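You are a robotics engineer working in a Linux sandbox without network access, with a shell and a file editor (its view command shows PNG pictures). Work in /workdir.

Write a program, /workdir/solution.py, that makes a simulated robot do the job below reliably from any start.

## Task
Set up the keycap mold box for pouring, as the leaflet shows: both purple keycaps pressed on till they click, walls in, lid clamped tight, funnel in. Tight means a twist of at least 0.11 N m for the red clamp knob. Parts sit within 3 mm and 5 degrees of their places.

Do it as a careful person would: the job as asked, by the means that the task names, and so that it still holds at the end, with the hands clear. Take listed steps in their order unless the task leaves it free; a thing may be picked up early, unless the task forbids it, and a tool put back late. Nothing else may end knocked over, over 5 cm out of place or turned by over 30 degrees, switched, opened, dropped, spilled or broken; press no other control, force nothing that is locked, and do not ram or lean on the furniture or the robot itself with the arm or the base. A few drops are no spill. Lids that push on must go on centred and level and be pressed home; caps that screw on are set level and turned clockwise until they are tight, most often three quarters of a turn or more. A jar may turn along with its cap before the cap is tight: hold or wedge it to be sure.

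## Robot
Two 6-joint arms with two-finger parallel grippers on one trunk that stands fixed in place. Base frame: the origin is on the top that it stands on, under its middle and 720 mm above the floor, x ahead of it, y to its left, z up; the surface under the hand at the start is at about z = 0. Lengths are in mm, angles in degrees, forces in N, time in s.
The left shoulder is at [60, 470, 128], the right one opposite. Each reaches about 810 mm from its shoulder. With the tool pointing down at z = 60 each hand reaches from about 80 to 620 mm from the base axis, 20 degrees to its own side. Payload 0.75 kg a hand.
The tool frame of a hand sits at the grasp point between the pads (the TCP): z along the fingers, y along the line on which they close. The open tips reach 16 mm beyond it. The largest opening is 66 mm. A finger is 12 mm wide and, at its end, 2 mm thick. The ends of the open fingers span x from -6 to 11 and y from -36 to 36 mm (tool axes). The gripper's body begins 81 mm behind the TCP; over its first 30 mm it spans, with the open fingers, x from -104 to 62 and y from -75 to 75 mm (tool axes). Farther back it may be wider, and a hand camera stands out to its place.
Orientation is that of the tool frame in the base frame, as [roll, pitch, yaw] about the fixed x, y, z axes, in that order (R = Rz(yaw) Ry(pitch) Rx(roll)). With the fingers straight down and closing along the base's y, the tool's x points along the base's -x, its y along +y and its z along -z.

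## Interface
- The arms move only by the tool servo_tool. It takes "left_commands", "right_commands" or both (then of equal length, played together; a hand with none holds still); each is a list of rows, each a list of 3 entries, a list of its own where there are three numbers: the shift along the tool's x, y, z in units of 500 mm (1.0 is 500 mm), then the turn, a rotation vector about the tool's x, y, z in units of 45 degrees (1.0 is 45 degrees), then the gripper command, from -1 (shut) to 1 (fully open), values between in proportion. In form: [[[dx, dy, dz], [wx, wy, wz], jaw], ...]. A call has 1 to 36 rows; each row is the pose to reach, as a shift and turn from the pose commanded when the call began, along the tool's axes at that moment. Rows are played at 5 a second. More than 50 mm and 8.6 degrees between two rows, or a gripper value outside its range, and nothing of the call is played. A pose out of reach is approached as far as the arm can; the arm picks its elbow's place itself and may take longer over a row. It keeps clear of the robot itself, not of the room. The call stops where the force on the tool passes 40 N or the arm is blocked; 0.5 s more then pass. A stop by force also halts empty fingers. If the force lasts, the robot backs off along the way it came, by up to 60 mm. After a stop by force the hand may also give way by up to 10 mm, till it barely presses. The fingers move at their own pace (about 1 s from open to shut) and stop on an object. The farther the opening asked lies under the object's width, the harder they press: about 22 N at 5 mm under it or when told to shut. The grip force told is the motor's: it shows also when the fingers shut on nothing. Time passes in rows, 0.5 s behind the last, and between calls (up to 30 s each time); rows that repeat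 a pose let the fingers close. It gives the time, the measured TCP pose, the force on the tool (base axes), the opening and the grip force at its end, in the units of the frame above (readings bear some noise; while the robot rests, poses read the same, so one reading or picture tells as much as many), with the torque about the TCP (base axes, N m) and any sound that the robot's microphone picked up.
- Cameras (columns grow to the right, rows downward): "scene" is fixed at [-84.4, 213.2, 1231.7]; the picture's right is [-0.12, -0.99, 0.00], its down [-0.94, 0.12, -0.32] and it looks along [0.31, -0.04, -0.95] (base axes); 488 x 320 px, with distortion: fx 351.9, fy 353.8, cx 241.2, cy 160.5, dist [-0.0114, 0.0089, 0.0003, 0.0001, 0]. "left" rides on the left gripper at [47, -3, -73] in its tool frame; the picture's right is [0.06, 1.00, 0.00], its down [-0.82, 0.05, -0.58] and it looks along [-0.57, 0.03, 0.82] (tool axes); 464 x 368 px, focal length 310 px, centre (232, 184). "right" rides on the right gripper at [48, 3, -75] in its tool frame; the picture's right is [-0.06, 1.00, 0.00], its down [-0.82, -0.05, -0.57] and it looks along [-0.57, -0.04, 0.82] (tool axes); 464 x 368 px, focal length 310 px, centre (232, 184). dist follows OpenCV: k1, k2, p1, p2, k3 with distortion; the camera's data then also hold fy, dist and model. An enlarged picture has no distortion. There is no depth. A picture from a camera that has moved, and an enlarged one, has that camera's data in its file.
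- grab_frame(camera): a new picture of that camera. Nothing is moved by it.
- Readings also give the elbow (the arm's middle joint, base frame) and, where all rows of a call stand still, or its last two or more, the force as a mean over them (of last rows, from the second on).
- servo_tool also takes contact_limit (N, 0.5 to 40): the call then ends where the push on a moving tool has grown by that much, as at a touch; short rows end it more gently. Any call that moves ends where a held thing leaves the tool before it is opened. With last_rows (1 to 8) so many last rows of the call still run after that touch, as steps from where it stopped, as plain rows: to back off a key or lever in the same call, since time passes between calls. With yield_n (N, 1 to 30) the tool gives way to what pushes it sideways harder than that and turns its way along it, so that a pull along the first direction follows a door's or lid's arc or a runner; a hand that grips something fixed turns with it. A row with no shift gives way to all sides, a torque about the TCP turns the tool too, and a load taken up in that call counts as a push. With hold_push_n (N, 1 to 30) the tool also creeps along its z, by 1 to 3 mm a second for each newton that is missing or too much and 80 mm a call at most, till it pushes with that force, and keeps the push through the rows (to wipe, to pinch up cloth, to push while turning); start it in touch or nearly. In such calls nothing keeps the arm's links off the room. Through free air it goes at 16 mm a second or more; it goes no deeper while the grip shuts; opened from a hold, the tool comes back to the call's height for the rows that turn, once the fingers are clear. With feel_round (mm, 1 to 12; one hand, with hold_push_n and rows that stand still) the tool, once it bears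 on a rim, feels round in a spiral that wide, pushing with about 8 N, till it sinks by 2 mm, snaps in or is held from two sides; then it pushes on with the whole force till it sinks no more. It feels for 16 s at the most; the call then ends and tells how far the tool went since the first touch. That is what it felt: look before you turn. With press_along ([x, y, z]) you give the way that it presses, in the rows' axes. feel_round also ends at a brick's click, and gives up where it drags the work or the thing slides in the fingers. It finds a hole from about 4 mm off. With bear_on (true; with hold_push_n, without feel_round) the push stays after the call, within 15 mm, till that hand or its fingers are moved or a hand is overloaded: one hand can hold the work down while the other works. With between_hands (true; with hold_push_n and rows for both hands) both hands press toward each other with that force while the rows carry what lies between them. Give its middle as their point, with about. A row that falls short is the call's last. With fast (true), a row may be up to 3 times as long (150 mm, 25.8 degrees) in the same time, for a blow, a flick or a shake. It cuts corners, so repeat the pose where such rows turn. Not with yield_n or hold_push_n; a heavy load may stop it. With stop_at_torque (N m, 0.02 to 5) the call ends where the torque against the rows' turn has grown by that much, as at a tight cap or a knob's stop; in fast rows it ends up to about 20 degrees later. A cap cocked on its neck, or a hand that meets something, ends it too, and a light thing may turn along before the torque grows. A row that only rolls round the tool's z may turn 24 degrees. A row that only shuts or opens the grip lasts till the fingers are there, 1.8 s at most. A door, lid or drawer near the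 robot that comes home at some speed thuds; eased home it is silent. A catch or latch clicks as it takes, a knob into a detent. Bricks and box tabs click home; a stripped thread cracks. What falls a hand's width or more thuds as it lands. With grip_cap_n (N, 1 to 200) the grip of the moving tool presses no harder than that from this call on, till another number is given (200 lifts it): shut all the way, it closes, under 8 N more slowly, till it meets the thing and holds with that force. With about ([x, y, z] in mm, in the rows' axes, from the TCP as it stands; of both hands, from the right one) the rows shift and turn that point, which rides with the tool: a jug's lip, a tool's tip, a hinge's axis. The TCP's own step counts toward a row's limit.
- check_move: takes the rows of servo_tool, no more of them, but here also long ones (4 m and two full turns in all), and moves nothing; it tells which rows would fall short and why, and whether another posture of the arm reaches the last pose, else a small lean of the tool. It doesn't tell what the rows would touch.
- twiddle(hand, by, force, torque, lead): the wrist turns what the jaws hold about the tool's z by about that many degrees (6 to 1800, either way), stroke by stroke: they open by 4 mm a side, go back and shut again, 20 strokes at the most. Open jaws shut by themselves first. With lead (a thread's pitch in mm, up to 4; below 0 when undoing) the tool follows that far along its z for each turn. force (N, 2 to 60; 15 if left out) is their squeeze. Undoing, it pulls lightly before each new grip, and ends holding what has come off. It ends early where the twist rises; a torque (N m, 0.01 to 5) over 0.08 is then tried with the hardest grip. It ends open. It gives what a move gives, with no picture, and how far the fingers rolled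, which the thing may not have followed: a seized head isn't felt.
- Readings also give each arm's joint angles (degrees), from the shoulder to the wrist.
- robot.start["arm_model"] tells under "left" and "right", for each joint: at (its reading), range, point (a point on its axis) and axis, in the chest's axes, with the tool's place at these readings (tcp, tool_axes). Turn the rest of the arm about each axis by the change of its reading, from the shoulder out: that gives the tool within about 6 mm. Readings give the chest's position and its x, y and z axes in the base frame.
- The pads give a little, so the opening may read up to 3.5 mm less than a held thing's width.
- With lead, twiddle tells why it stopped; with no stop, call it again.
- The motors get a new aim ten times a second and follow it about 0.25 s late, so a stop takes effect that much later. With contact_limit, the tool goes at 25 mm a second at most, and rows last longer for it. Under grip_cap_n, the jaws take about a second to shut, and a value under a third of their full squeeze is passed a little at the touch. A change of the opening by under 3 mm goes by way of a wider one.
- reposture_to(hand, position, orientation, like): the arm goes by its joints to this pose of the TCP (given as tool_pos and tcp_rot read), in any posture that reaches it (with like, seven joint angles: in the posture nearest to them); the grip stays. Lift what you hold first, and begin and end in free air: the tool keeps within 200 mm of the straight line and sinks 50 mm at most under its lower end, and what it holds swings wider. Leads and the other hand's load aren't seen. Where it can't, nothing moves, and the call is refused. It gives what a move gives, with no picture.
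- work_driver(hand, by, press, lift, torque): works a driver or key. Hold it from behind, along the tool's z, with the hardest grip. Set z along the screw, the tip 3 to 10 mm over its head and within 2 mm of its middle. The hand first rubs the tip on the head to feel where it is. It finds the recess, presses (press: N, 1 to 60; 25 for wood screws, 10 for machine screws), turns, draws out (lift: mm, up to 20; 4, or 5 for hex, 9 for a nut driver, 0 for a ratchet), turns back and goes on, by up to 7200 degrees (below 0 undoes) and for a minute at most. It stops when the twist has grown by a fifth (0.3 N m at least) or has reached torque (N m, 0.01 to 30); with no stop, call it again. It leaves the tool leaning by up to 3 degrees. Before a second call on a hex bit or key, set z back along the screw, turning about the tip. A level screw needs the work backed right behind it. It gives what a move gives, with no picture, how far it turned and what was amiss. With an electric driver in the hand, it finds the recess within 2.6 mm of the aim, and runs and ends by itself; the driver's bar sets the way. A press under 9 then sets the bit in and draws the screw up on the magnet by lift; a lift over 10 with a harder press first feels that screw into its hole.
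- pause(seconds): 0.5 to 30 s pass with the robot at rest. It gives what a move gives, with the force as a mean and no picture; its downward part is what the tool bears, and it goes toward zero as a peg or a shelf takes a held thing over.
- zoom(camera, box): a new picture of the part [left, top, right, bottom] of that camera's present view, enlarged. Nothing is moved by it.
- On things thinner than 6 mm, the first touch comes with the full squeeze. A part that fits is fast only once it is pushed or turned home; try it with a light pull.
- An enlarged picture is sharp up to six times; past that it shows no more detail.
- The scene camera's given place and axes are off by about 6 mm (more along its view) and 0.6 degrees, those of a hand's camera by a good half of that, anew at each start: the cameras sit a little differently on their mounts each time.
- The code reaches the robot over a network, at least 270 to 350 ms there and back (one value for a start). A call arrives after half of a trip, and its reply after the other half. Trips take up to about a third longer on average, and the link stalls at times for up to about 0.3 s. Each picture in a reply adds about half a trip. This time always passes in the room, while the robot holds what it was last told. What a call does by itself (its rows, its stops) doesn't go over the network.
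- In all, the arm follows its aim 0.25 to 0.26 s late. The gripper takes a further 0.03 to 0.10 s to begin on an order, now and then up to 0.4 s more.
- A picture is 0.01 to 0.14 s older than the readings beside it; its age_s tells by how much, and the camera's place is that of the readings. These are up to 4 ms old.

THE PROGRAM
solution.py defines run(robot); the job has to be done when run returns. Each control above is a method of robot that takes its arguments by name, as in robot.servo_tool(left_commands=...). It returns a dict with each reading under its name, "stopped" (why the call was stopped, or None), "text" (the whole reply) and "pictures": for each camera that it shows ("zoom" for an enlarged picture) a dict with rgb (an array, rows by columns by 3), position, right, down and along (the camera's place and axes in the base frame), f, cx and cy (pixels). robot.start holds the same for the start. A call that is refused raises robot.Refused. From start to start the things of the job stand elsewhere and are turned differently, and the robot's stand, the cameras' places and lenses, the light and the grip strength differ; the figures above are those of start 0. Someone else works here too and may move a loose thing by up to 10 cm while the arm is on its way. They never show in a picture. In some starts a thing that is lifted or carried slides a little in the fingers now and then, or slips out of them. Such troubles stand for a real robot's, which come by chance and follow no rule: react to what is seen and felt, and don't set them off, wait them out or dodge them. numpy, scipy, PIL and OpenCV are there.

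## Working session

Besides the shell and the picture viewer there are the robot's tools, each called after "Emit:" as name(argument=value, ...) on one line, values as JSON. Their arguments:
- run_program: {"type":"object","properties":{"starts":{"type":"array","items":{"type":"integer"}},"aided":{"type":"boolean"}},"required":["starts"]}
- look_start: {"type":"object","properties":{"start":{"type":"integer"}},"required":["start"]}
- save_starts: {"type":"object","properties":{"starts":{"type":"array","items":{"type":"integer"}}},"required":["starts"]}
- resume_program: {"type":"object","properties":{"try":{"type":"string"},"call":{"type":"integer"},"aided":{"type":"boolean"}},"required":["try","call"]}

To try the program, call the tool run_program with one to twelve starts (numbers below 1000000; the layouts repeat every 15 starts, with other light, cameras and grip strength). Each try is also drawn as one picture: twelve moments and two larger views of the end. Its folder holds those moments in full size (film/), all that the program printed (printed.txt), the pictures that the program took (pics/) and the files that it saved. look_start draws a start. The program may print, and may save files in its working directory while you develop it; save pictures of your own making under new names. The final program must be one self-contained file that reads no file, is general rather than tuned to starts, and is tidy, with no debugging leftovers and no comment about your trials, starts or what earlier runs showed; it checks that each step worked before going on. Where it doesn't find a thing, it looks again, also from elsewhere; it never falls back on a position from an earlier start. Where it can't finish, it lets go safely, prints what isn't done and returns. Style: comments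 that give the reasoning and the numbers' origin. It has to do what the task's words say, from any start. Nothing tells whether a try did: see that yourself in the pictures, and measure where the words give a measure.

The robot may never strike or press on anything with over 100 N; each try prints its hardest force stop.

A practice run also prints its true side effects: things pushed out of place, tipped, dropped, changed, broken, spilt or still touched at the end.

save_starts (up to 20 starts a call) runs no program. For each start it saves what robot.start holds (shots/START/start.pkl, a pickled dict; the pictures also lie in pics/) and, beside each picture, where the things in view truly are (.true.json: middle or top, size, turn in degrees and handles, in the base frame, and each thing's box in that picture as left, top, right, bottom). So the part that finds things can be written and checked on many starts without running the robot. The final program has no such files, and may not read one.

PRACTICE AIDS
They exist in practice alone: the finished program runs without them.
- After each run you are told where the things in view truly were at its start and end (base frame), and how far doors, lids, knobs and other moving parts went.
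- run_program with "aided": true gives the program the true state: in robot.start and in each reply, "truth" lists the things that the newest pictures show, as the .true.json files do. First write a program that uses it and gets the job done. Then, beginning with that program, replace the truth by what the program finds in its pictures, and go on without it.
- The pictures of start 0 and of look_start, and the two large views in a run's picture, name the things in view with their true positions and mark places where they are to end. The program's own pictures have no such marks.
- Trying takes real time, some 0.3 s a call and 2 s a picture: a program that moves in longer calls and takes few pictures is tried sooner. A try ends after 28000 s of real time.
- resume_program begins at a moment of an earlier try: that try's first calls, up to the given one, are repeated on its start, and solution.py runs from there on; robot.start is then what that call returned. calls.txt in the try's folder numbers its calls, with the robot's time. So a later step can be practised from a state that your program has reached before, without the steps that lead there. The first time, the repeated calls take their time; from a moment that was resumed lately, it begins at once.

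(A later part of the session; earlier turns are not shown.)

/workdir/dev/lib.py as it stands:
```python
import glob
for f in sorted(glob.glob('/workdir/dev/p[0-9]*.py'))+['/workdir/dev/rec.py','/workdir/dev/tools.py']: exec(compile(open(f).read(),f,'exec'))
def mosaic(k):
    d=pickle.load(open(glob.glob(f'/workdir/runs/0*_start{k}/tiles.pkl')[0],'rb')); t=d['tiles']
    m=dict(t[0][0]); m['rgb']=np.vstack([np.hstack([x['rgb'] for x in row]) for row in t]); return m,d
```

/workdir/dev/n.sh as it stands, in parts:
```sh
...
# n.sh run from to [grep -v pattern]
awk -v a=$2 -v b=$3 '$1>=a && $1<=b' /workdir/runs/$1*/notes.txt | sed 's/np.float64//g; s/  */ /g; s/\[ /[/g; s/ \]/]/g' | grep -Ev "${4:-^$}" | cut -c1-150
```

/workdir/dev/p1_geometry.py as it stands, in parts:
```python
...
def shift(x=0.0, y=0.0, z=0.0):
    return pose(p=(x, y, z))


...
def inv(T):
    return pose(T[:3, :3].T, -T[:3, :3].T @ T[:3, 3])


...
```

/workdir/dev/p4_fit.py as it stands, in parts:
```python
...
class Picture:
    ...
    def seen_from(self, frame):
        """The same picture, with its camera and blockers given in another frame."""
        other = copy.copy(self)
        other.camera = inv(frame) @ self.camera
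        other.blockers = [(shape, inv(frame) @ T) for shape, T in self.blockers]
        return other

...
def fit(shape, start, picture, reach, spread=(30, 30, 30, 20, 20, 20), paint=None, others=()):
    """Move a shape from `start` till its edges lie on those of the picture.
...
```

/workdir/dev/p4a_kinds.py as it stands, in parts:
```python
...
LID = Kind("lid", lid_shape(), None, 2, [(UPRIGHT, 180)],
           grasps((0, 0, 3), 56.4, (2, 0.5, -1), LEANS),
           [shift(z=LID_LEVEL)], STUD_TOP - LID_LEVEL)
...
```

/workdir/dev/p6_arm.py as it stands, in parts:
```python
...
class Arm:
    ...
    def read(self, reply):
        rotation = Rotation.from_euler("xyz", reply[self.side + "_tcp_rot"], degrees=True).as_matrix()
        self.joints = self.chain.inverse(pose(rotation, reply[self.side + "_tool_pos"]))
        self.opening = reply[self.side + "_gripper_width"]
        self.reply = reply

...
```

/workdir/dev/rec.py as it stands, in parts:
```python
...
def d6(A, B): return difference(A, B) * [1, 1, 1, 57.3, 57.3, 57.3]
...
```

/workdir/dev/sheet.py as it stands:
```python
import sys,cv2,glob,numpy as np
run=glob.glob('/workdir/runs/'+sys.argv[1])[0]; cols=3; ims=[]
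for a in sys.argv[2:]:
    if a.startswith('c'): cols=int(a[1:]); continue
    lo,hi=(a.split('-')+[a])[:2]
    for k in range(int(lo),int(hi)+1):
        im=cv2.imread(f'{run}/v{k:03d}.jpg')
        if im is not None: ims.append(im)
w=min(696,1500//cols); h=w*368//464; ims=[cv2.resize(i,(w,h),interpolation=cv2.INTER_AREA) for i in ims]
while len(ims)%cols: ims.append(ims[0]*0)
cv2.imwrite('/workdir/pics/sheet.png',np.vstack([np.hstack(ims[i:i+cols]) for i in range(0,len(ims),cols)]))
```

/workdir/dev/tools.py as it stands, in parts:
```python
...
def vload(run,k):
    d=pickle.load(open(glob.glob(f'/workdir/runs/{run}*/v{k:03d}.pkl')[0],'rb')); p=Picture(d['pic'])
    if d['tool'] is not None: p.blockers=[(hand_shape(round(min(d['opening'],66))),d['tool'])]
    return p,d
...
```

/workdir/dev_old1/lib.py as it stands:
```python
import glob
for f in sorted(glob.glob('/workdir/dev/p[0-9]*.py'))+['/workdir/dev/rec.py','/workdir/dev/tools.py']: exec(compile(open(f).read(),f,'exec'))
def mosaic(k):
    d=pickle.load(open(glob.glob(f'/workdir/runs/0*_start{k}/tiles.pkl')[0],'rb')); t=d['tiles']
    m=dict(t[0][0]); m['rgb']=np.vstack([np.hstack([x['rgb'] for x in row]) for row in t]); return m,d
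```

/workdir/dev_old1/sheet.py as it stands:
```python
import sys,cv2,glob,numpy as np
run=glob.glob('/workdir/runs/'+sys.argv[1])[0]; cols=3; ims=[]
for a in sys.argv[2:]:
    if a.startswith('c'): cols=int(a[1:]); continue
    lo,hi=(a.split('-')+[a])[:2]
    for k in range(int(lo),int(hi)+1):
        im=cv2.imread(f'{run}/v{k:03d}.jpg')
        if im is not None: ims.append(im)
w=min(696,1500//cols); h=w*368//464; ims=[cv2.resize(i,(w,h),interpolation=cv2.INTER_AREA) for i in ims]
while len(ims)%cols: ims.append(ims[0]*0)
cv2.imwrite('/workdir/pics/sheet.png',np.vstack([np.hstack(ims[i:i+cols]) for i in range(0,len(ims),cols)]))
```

View /workdir/pics/sheet.png

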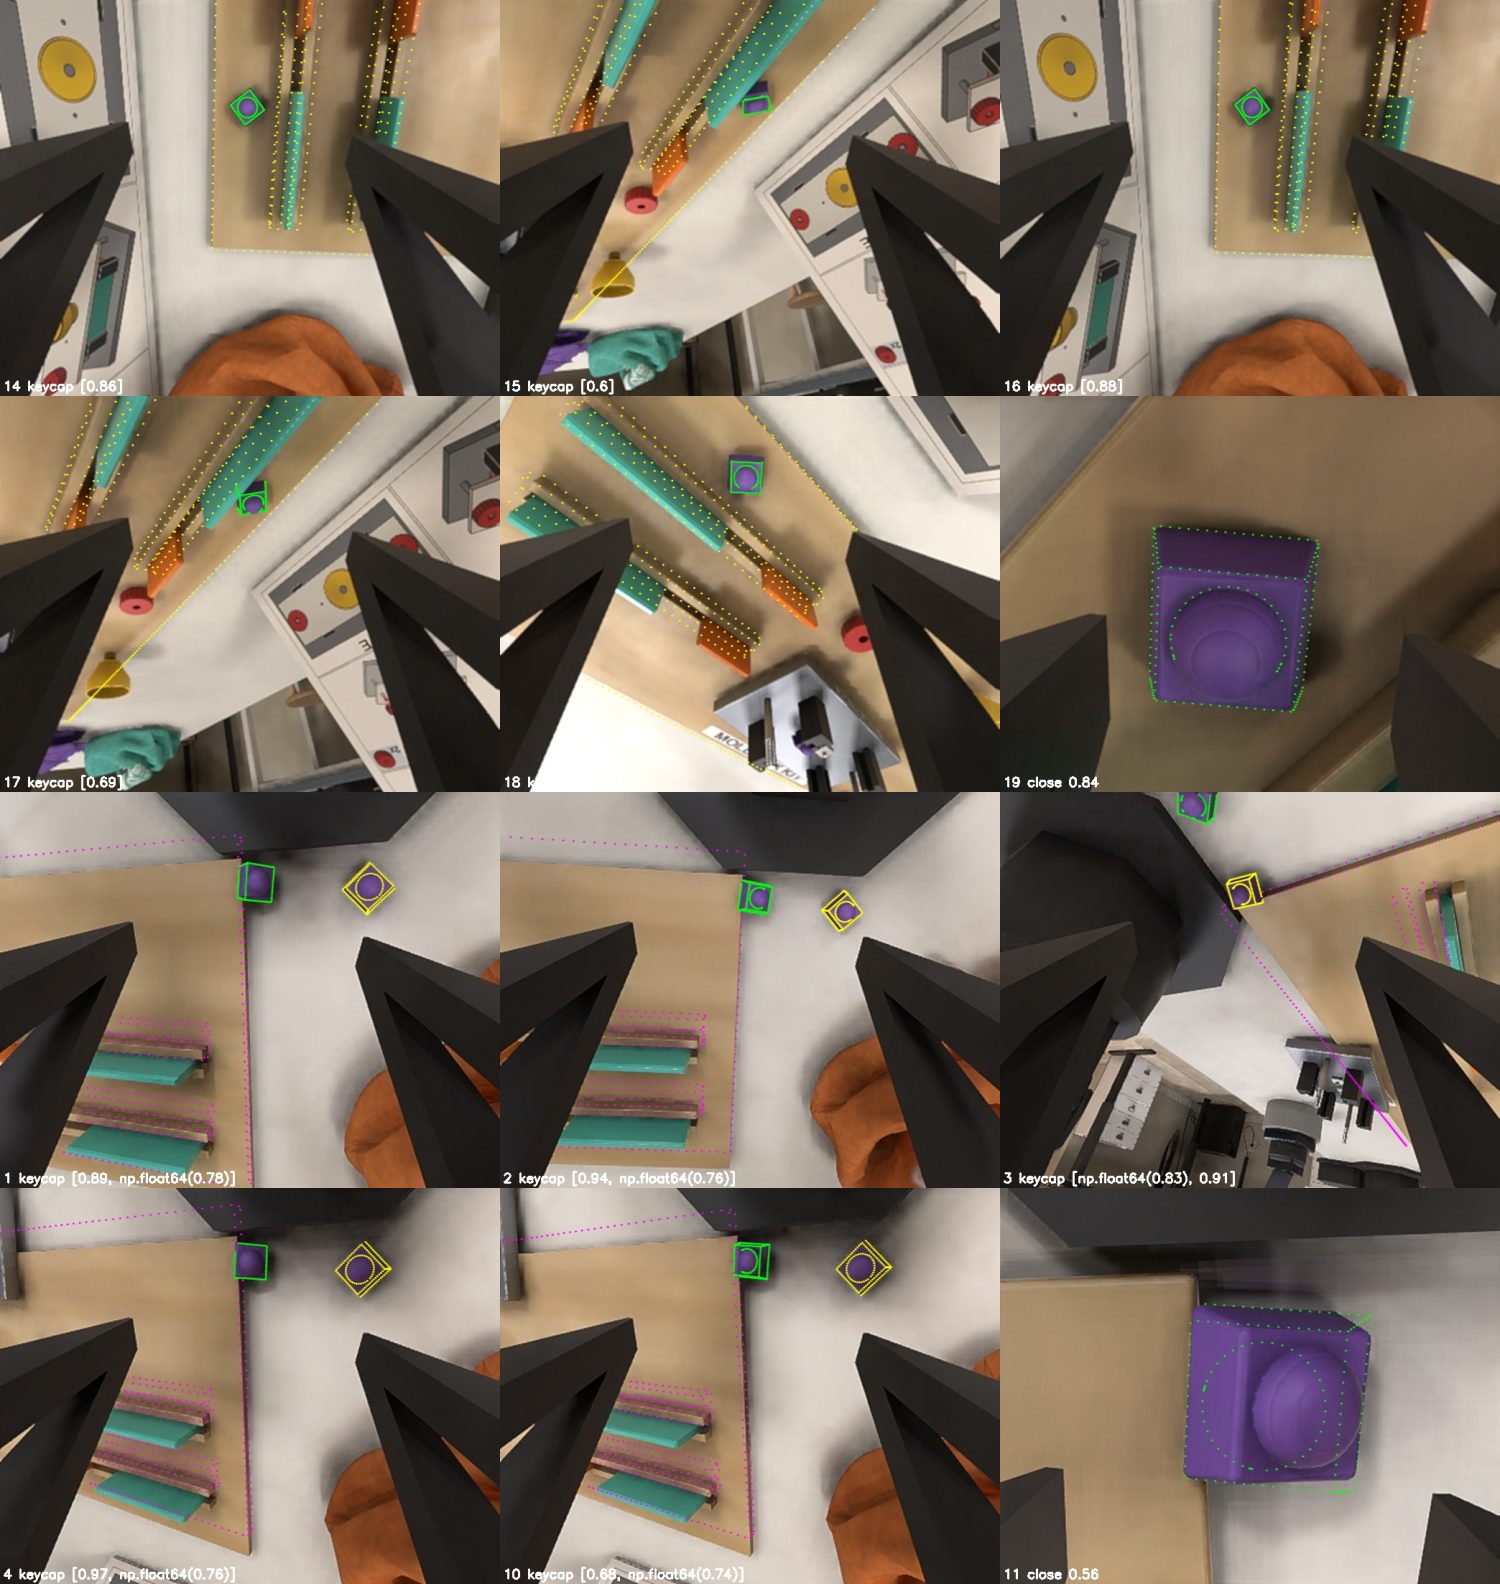

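```bash
cd /workdir; for k in 1 2 3 7 10; do echo "== $k"; awk '/===== lid/{c=1} /===== knob/{c=0} c' runs/017_start$k/notes.txt | grep -E "pick|grip|in hand|slid|TRUE rel|located [0-9.]* [0-9]|lined" | sed 's/np.float64//g; s/  */ /g; s/\[ /[/g; s/base.*est/est/' | cut -c1-120 | head -16; done; python3 dev/sheet.py 017_start11 71 72 c2
```

```text
== 1
287 located 1.0 363 [-3.47 0.28 0.78 -0.25 0.01 0.65] free 1.0 0.93 
291 pick lid left 1.0 lean 12.18 tilt 0.18 height 8.7 [-0.19 0.14 0.55 -0.1 0. -0.02]
297 grip 55.5 32.7 [0.43 -2.06 -0.23 -0.33 -0.1 -0.24]
300 in hand 0.93 339 [1.12 0.01 0.12 0.13 0.05 -0.24] opening 55.5
300 TRUE rel [-196.37 -97.28 76. ] yaw -171.0 tilt 0 est rel [-196.69 -96.91 76.44]
302 in hand 0.93 339 [1.17 -0.03 0.12 0.16 0.17 -0.28] opening 55.5
302 TRUE rel [-4.87 -87.53 109. ] yaw -180.0 tilt 1 est rel [-5.35 -86.5 109.22]
302 located 0.83 971 [-1. -0.47 0.15 0.19 0.46 -0.18] free 0.83 0.3 
307 lined up [0.25 21.21]
313 TRUE rel [-0.99 -0.14 51. ] yaw -181.0 tilt 0 est rel [-0.41 -0.23 51.02]
319 located 0.95 257 [0.27 -0.51 -0.51 0.07 -0.25 -0.39] free 0.96 0.61 
== 2
291 located 0.71 367 [2.68 -2.33 -0.02 0. -0. -1.97] free 1.0 0.93 
295 pick lid left 1.1 lean 12.02 tilt 0.05 height 8.24 [-0.24 -8.21 0.12 0. -0.03 -0. ]
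301 grip 54.7 32.3 [0.82 -0.41 0.77 -0.18 -0.23 -0.04]
304 in hand 0.98 344 [-0.17 0.06 -0.02 -0.21 -0.13 -0.06] opening 54.7
304 TRUE rel [203. 41. 73.] yaw 0.0 tilt 0 est rel [-203.53 -41.31 73.25]
306 in hand 0.96 344 [-0.15 0.04 -0. -0.15 0. -0.1 ] opening 54.7
306 TRUE rel [2. 85. 110.] yaw 0.0 tilt 1 est rel [-1.47 -84.73 109.36]
306 located 0.84 1081 [-0.19 -0.22 -0.87 0.11 0.46 -0.11] free 0.85 0.29 
311 lined up [2.57 19.7 ]
316 lined up [0.6 20.92]
322 TRUE rel [1. 1. 51.] yaw 0.0 tilt 0 est rel [-0.94 -0.32 51.63]
328 located 0.95 269 [0.59 -0.64 0.38 -0.21 -0.21 -0.35] free 0.97 0.6 
== 3
347 located 0.69 361 [-4.18 -2.15 6. 0.46 0.02 0.88] free 1.0 1.03 
351 pick lid right 0.5 lean 0.13 tilt 0.13 height 9.47 [-0.26 -0.17 0.9 0.06 -0.03 -0.02]
357 grip 55.3 32.9 [-0.54 -0.91 -1.42 -0.34 0.08 -0.12]
360 in hand 0.68 344 [0.1 -0.12 -0.81 0.09 -0.09 0.22] opening 55.3
360 slid? 1.0 358 [-6.98 -0.11 -1.08 0.36 -0.17 0.22]
360 TRUE rel [131.75 -152.69 74. ] yaw -92.0 tilt 0 est rel [-123.69 159.24 70.22]
362 in hand 0.85 358 [-0.04 -0.01 0.02 0.15 0.06 0. ] opening 55.3
362 slid? 0.85 358 [-0.04 -0.01 0.02 0.22 0.06 0. ]
362 TRUE rel [0.11 89.05 107. ] yaw -179.0 tilt 1 est rel [0.79 -84.91 106.22]
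362 located 0.48 1168 [-0.23 0.76 0.73 0.15 -0.42 0.25] free 0.87 0.28 [-3.39 -3.93 -1.49 0.39 -0.64 -0.9 ]
367 lined up [1.15 19.14]
372 lined up [1.48 19.86]
377 lined up [2.04 19.36]
383 TRUE rel [0.03 1. 51. ] yaw -180.0 tilt 2 est rel [-0.33 -1.02 51.69]
389 located 0.92 335 [-0.56 -0.06 1.17 -0.66 0.22 -0.15] free 0.95 0.38 
== 7
294 located 1.0 332 [-0.59 -0.15 -0.89 -0.18 0.01 -0. ] free 1.0 1.17 
298 pick lid right 1.3 lean 12.12 tilt 0.12 height 7.38 [-0.08 0.12 -0.25 -0.05 -0.02 -0.03]
304 grip 55.4 27.9 [0.3 1.26 -0.62 0.16 -0.07 -0.07]
307 in hand 0.98 310 [0.38 -0.1 -0.79 0.06 -0.08 0.03] opening 55.4
307 TRUE rel [60.27 -188.17 74. ] yaw -101.0 tilt 0 est rel [86.23 -180.58 67.38]
309 in hand 0.97 310 [0.34 -0.09 -0.74 0.42 -0.03 0.17] opening 55.4
309 TRUE rel [-23.47 -90. 109. ] yaw -1.0 tilt 2 est rel [-0.18 -85.87 104.93]
309 located 0.42 736 [1.75 -0.93 -0.06 -0.43 0.37 -0.15] free 0.91 0.61 
323 located 0.24 2414 [-0.26 1.2 18.69 -0.68 -0.2 -2.85] free 0.85 0.23 [-15.18 -10.13 16.84 -0.14 -0.24 -0.9 ]
328 in hand 0.97 310 [0.27 -0.09 -0.76 0.44 -0.07 0.19] opening 55.4
328 TRUE rel [-23.47 -85.87 109. ] yaw -1.0 tilt 1 est rel [-1.33 -82.46 106.62]
328 located 0.5 745 [0.86 2.13 1.23 -0.07 0.16 0.79] free 0.9 0.61 
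342 located 0.24 2555 [-0.19 1.79 17.28 -0.54 -0.38 0.31] free 0.84 0.21 [-15.09 -10.55 16.73 -0.25 -0.23 -0.9 ]
347 in hand 0.98 310 [0.21 -0.09 -0.77 0.46 -0.11 0.2 ] opening 55.4
347 TRUE rel [-23.71 -90.97 112. ] yaw -1.0 tilt 1 est rel [-1.25 -87.03 109.23]
347 located 0.55 746 [0.58 2.15 1.01 0.01 0.14 1.06] free 0.88 0.65 
== 10
261 located 0.37 335 [-3.77 -0.51 -0.15 -0.02 0.01 -0.38] free 1.0 1.0 
276 located 1.0 353 [-2.3 3.51 1.1 0.22 -0.14 0.53] free 1.0 0.97 
280 pick lid right 0.5 lean 0.27 tilt 0.27 height 9.27 [0.08 -0.39 0.51 0.07 -0.04 -0.02]
286 grip 55.1 33.4 [-0.11 -0.3 -1.42 -0.16 0.21 0.49]
289 in hand 1.0 331 [-0.03 -0.05 -1.09 0.17 -0.12 -0.09] opening 55.1
289 TRUE rel [158.95 -51.04 76. ] yaw -86.0 tilt 0 est rel [-166.41 52.49 66.52]
291 in hand 0.93 331 [-0.01 -0.1 -1.13 0.23 -0.05 -0.14] opening 55.1
291 TRUE rel [-10.13 87.51 87. ] yaw 181.0 tilt 3 est rel [0.54 -85.81 88.06]
291 located 0.52 708 [2.15 -1.63 -1.08 0.21 -0.02 -0.81] free 0.78 0.34 [5.27 -1.35 -0.74 0.81 -0.87 -0.69]
296 lined up [1.7 19.66]
301 lined up [0.61 20.77]
302 TRUE rel [-4.99 -0.35 68. ] yaw 180.0 tilt 3 est rel [0.82 -0.88 70.2 ]
303 TRUE rel [-4.99 -0.35 68. ] yaw 180.0 tilt 4 est rel [0.87 -1.3 70.11]
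306 in hand 0.95 331 [0.03 -0.13 -1.04 0.33 0.81 -0.11] opening 55.1
306 TRUE rel [-3.05 -85.42 106. ] yaw 0.0 tilt 5 est rel [-3.33 85.16 107.49]
306 located 0.85 850 [0.36 -0.47 0.73 -0.12 0.86 -0.2 ] free 0.87 0.56 
```

View /workdir/pics/sheet.png

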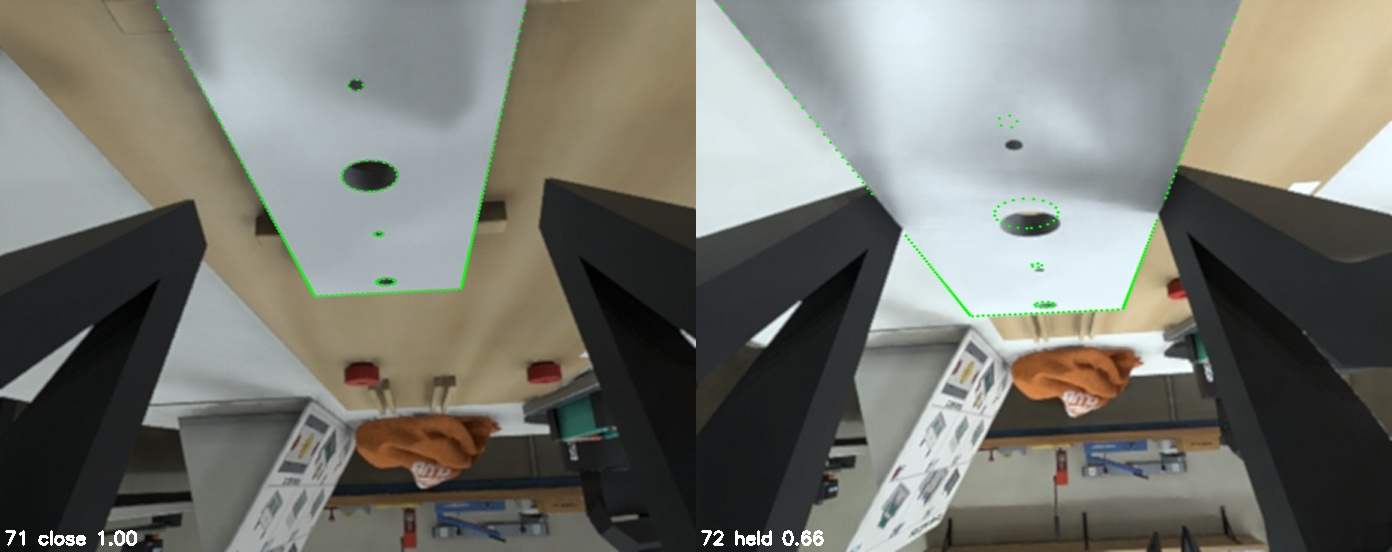

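```bash
cd /workdir; cat > dev/a3.py <<'E'
exec(open('/workdir/dev/lib.py').read())
p,d=vload('017_start11',72); view=p.seen_from(d['tool']); A=inv(d['tool'])@d['items'][0]
import time
for x in (-8,-4,0,4):
  for z in (0,5):
    t=time.time(); f=fit(LID.shape,shift(x,0,z)@A,view,5,(3,0.4,5,0.7,8,1.5)); print(x,z,round(f.score,2),f.count,d6(f.pose,A),round(time.time()-t,2))
    f=fit(LID.shape,f.pose,view,3,(3,0.4,5,0.7,8,1.5)); print('    ',round(f.score,2),f.count,d6(f.pose,A))
L=pickle.load(open('/workdir/runs/017_start11/log.pkl','rb'))
for l in L[291:302]:
    print(l['n'],l['call'],l['r'].get('right_tool_pos'),l['r'].get('right_wrist_force'),l['r'].get('right_gripper_width'),[(a['centre'],a['yaw'],a['tilt']) for a in l['r'].get('truth') or [] if 'lid' in a['name']])
E
OMP_NUM_THREADS=1 python3 dev/a3.py
```

```text
-8 0 0.54 386 [-8.53 -0.92  3.66  1.11 -3.91  1.54] 0.04
     0.55 386 [-8.54 -1.01  3.42  1.51 -3.85  1.33]
-8 5 0.79 379 [-4.76  0.22  4.    0.1   0.69 -0.32] 0.04
     0.79 379 [-4.73  0.23  3.98  0.16  0.68 -0.37]
-4 0 0.78 379 [-4.71  0.21  3.95  0.1   0.68 -0.32] 0.05
     0.79 379 [-4.73  0.23  3.98  0.16  0.68 -0.37]
-4 5 0.79 379 [-4.73  0.22  3.97  0.1   0.68 -0.32] 0.04
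     0.79 379 [-4.73  0.23  3.98  0.16  0.68 -0.37]
0 0 0.78 379 [-4.67  0.21  3.92  0.1   0.68 -0.32] 0.04
     0.79 379 [-4.73  0.23  3.98  0.16  0.68 -0.37]
0 5 0.78 378 [-4.69  0.21  3.94  0.1   0.68 -0.32] 0.04
     0.79 379 [-4.73  0.23  3.98  0.16  0.68 -0.37]
4 0 0.64 364 [ 2.05 -0.11 -1.75  0.35 -0.48  0.06] 0.04
     0.67 369 [-1.39  0.07  1.14  0.23  0.15 -0.21]
4 5 0.69 372 [-3.07  0.14  2.56  0.01  0.45 -0.21] 0.04
     0.79 380 [-4.71  0.22  3.96  0.13  0.68 -0.34]
292 servo_tool [323.0, -218.2, 54.8] [-0.9, -1.1, 1.3] 65.9 [([326.0, -196.0, 18.0], -91.0, 0)]
293 zoom None None None [([326.0, -196.0, 18.0], -91.0, 0)]
294 servo_tool [316.9, -216.1, 40.7] [-1.5, -0.1, 2.6] 65.9 [([326.0, -196.0, 18.0], -91.0, 0)]
295 servo_tool [322.2, -209.2, 38.4] [-6.7, -5.7, 8.8] 65.5 [([330.0, -191.0, 18.0], -90.0, 0)]
296 servo_tool [322.7, -203.6, 30.4] [-3.6, -4.6, 2.4] 65.8 [([330.0, -190.0, 18.0], -90.0, 0)]
297 servo_tool [323.1, -201.2, 28.8] [-4.6, -3.6, 2.9] 65.8 [([330.0, -190.0, 18.0], -90.0, 0)]
298 servo_tool [325.9, -199.0, 29.6] [-0.7, -1.6, 2.8] 65.8 [([330.0, -190.0, 18.0], -90.0, 0)]
299 servo_tool [326.2, -198.3, 29.6] [-1.8, 0.4, 1.5] 55.5 [([329.0, -189.0, 18.0], -91.0, 0)]
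300 servo_tool [323.3, -200.2, 38.9] [0.1, 0.2, -7.0] 55.5 [([325.0, -191.0, 28.0], -91.0, 1)]
301 servo_tool [324.9, -200.6, 89.0] [-0.1, 1.4, -7.0] 55.5 [([327.0, -190.0, 78.0], -90.0, 1)]
302 grab_frame None None None [([327.0, -190.0, 78.0], -90.0, 1)]
```

```bash
cd /workdir; grep -h "tight travel" runs/017_*/notes.txt | awk '{print $NF}' | sort -n | paste -sd' ' | cut -c1-300; grep STOP runs/017_*/notes.txt | grep -v "torque grew" | cut -c1-220 | head; for kind in keycap wall lid knob funnel; do echo $kind $(grep -h -B1 " pick .*$kind" runs/017_*/notes.txt | grep close | awk '{print $NF}' | sort -n | paste -sd' '); done; grep -h "mount" runs/017_*/notes.txt | awk '{print $4}' | sort -n | paste -sd' '; cat dev/mock.py | head -80
```

```text
-11.25 -3.46 -0.08
runs/017_start5/notes.txt:128 STOP stopped in row 3 (left hand): the force on the tool passed its limit at 42 N (the readings are from after the stop); the commanded pose is now the measured one
runs/017_start5/notes.txt:148 STOP stopped in row 3 (left hand): the force on the tool passed its limit at 47 N (the readings are from after the stop); the commanded pose is now the measured one
runs/017_start5/notes.txt:163 STOP stopped in row 3 (left hand): the force on the tool passed its limit at 44 N (the readings are from after the stop); the commanded pose is now the measured one
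runs/017_start5/notes.txt:165 STOP stopped in row 5 (left hand): the held thing left the tool; the commanded pose is now the measured one
keycap 0.56 0.80 0.83 0.84 0.84 0.84 0.84 0.87 0.88 0.88 0.88 0.90 0.90 0.91 0.91 0.92 0.92
wall 0.72 0.75 0.76 0.78 0.82 0.83 0.84 0.85 0.86 0.87 0.87 0.87 0.87 0.88 0.88 0.88 0.88 0.88 0.89 0.89 0.90 0.90 0.90 0.92 0.93 0.93 0.95 0.95
lid 0.70 0.97 0.99 1.00 1.00 1.00
knob 0.11 0.85 0.88 0.89 0.89 0.89 0.90 0.91 0.92 0.95 0.95 0.96
funnel 0.95 0.98
in in in in in in in in in 0.95 0.96 0.97 0.98 0.98 0.98 0.99 0.99 0.99 0.99 0.99 0.99 1.0 1.0 1.0 1.0 1.0 1.0 1.0 1.0 1.0 1.0 1.0 1.0 1.0 1.0 1.0 1.0 1.0 1.0 1.0 1.0 1.0 1.0 1.0 1.0
"""Offline smoke test: python3 mock.py LAYOUT [drop=kindname:rest]. Crude kinematics and pictures, no physics."""
import sys,os
exec(open('/workdir/dev/lib.py').read())
COL={'keycap':(110,60,160),'long wall':(40,160,130),'short wall':(235,110,25),'lid':(240,240,240),'knob':(190,40,40),'funnel':(220,170,30)}
def render(cam,f,cx,cy,w,h,items):
    P=Picture(dict(rgb=np.zeros((h,w,3),np.uint8),f=f,cx=cx,cy=cy),cam)
    rays=P.ray(np.dstack(np.meshgrid(np.arange(w),np.arange(h)))).astype(np.float32)
    depth=np.full((h,w),1e9,np.float32); im=np.full((h,w,3),190,np.float32); L=unit([.45,.25,.85])
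    for shape,T,col in items:
        eye=apply(inv(T),P.eye)
        for j,(pl,hull) in enumerate(zip(shape.solids,shape.hulls)):
            px=P.project(apply(T,hull)); lo=np.clip(px.min(0)-1,0,(w,h)).astype(int); hi=np.clip(px.max(0)+2,0,(w,h)).astype(int)
            if (hi<=lo).any(): continue
            c=np.s_[lo[1]:hi[1],lo[0]:hi[0]]; rate=rays[c]@(pl[:,:3]@T[:3,:3].T).T.astype(np.float32); room=(pl[:,3]+(.2 if shape is LID.shape else .9 if len(pl)==6 and j==0 and len(shape.solids)>15 else 0)-pl[:,:3]@eye).astype(np.float32)
            t=room/np.where(abs(rate)<1e-9,1e-9,rate); en=np.where(rate<0,t,-1e9); k=en.argmax(2); en=en.max(2); m=(en>0)&(en<np.where(rate>=0,t,1e9).min(2))&(en<depth[c])
            depth[c][m]=en[m]; im[c][m]=np.array(col(j) if callable(col) else col)*(0.65+0.35*(pl[:,:3]@T[:3,:3].T@L)[k[m]])[:,None]
        for pl,rr in [(shape.outline(eye)[0],0)]:
            if shape is LEAF or shape in (LID.shape,KNOB.shape,FUNNEL.shape):
                q=apply(T,pl); px=np.round(P.project(q)).astype(int); ok=np.all((px>=0)&(px<(w,h)),1); px,q=px[ok],q[ok]
                ok=np.linalg.norm(q-P.eye,axis=1)<depth[px[:,1],px[:,0]]+3
                for p in px[ok]: im[max(p[1]-1,0):p[1]+1,max(p[0]-1,0):p[0]+1]*=0.75
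    return dict(rgb=np.clip(im,0,255).astype(np.uint8),f=f,cx=cx,cy=cy,position=cam[:3,3],right=cam[:3,0],down=cam[:3,1],along=cam[:3,2])
class Mock:
    class Refused(Exception): pass
    def __init__(s,k,drop=None):
        global LEAF
        s.W=W=truth_job(k); LEAF=W.leaflet.shape; s.start=dict(W.robot.start); s.A={a.side:a for a in W.arms}; s.drop=drop; s.turned=0; s.n=0
        for a in W.arms: a.find_mount(Picture(s.start['pictures'][a.side])); a.cmd=a.chain.forward(a.aim); a.held=None; a.opening=66.
        s.S=s.start['pictures']['scene']
    def items(s):
        W=s.W; it=[(W.board.shape,W.board.pose,(200,170,130)),(LEAF,W.leaflet.pose,(250,250,250)),(W.mold.shape,W.mold.pose,lambda j:(110,115,125) if j==0 else (200,200,200) if j in(1,11) else (25,25,25))]
        return it+[(t.shape,t.pose,COL[t.kind.name]) for t in W.loose]+[(hand_shape(round(a.opening)),a.pose,(30,30,30)) for a in W.arms]
    def shot(s,camera,box=None):
        d=s.start['pictures'][camera]; h,w=d['rgb'].shape[:2]; f,cx,cy=d['f'],d['cx'],d['cy']
        if box is not None: z=w/(box[2]-box[0]); f,cx,cy=f*z,(cx-box[0])*z,(cy-box[1])*z
        a=s.A.get(camera); out=render(given_camera(d) if a is None else a.pose@a.mount,f,cx,cy,w,h,s.items())
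        if a: G=a.pose@a.given_mount; out.update(position=G[:3,3],right=G[:3,0],down=G[:3,1],along=G[:3,2])
        return out
    def grab_frame(s,camera): return dict(pictures={camera:s.shot(camera)})
    def zoom(s,camera,box): return dict(pictures={'zoom':s.shot(camera,box)})
    def servo_tool(s,left_commands=None,right_commands=None,**o):
        a=s.A['left' if left_commands else 'right']; rows=left_commands or right_commands; assert 1<=len(rows)<=36; C0=a.cmd; prev=np.eye(4); text=''; stop=None; W=s.W
        for d,w,j in rows:
            D=pose(Rotation.from_rotvec(np.radians(np.array(w)*45)).as_matrix(),np.array(d)*500); dd,da=apart(D,prev); pure=dd<1e-6 and abs(w[0])+abs(w[1])<1e-9
            assert dd<=50 and da<=(24 if pure else 8.6) and -1<=j<=1,(dd,da); prev=D; a.cmd=C0@D; q=a.chain.inverse(a.cmd); q5=a.joints[5]
            a.joints=np.clip(a.joints,q-a.lag(q,1),q-a.lag(q,-1)); want=33*(j+1)
            if a.held:
                t,H,wd=a.held; t.pose=a.pose@H; rel=apply(inv(W.mold.pose),t.middle); low=W.height(t)
                for pl in t.kind.places:
                    if norm((rel-apply(pl,t.kind.middle))[:2])<4:
                        low=(rel-apply(pl,t.kind.middle))[2]-max(t.kind.seat-getattr(t,'turned',0)/360,0)
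                        if t.kind is KEYCAP and low<-3 and not hasattr(t,'c'): t.c=1; text='snap'
                        if t.kind is KNOB and pure:
                            t.turned=getattr(t,'turned',0)+q5-a.joints[5]
                            if t.turned>2160: a.joints[5]+=t.turned-2160; t.turned=2160; stop='torque' if o else None
                if low<0: a.joints=a.chain.inverse(shift(z=-low)@a.pose); t.pose=a.pose@H
                if want>wd: a.held=None
                elif s.drop and s.drop[0] in t.kind.name and t.middle[2]>100:
                    spot=W.stations(t)[0].middle; t.pose=t.kind.resting(turn(EZ,40)@t.kind.rests[int(s.drop[1])].attitude,np.r_[spot[:2],7*(W.inside_board(spot)>0)]); s.drop=None; a.held=None; stop='the held thing left the tool'
            elif want<a.opening:
                for t in sorted(W.loose,key=lambda t:-t.kind.radius):
                    c=apply(inv(a.pose),t.corners); wd=np.ptp(c[:,1])+1
                    if norm(t.middle-apply(a.pose,(3,0,13)))<t.kind.radius and abs(c[:,1].mean())<5 and want<wd<a.opening+2: a.held=t,shift(y=-(c[:,1].max()+c[:,1].min())/2)@inv(a.pose)@t.pose,wd
            a.opening=a.held[2]-1.3 if a.held else want
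            if stop: a.cmd=a.chain.forward(a.joints+a.lag(a.joints)); break
        r=dict(stopped=stop,text=text,heard=text or None)
        for b in W.arms: r.update({b.side+'_tool_pos':b.pose[:3,3],b.side+'_tcp_rot':Rotation.from_matrix(b.pose[:3,:3]).as_euler('xyz',degrees=True),b.side+'_gripper_width':b.opening,b.side+'_grip_force':30,b.side+'_wrist_force':[0,0,0],b.side+'_torque':[0,0,.3*bool(b.held and getattr(b.held[0],'turned',0)>=2160)]})
        return r
M=Mock(int(sys.argv[1]),sys.argv[2].split(':') if len(sys.argv)>2 else None)
d=f'/tmp/mock{sys.argv[1]}'; os.system(f'rm -rf {d}; mkdir {d}'); os.chdir(d)
import runpy; t0=time.time(); runpy.run_path('/workdir/solution.py')['run'](M); print('\ntime',round(time.time()-t0))
for t in M.W.loose: print(t.kind.name,apply(inv(M.W.mold.pose),t.middle).round(1),end=' ')
```

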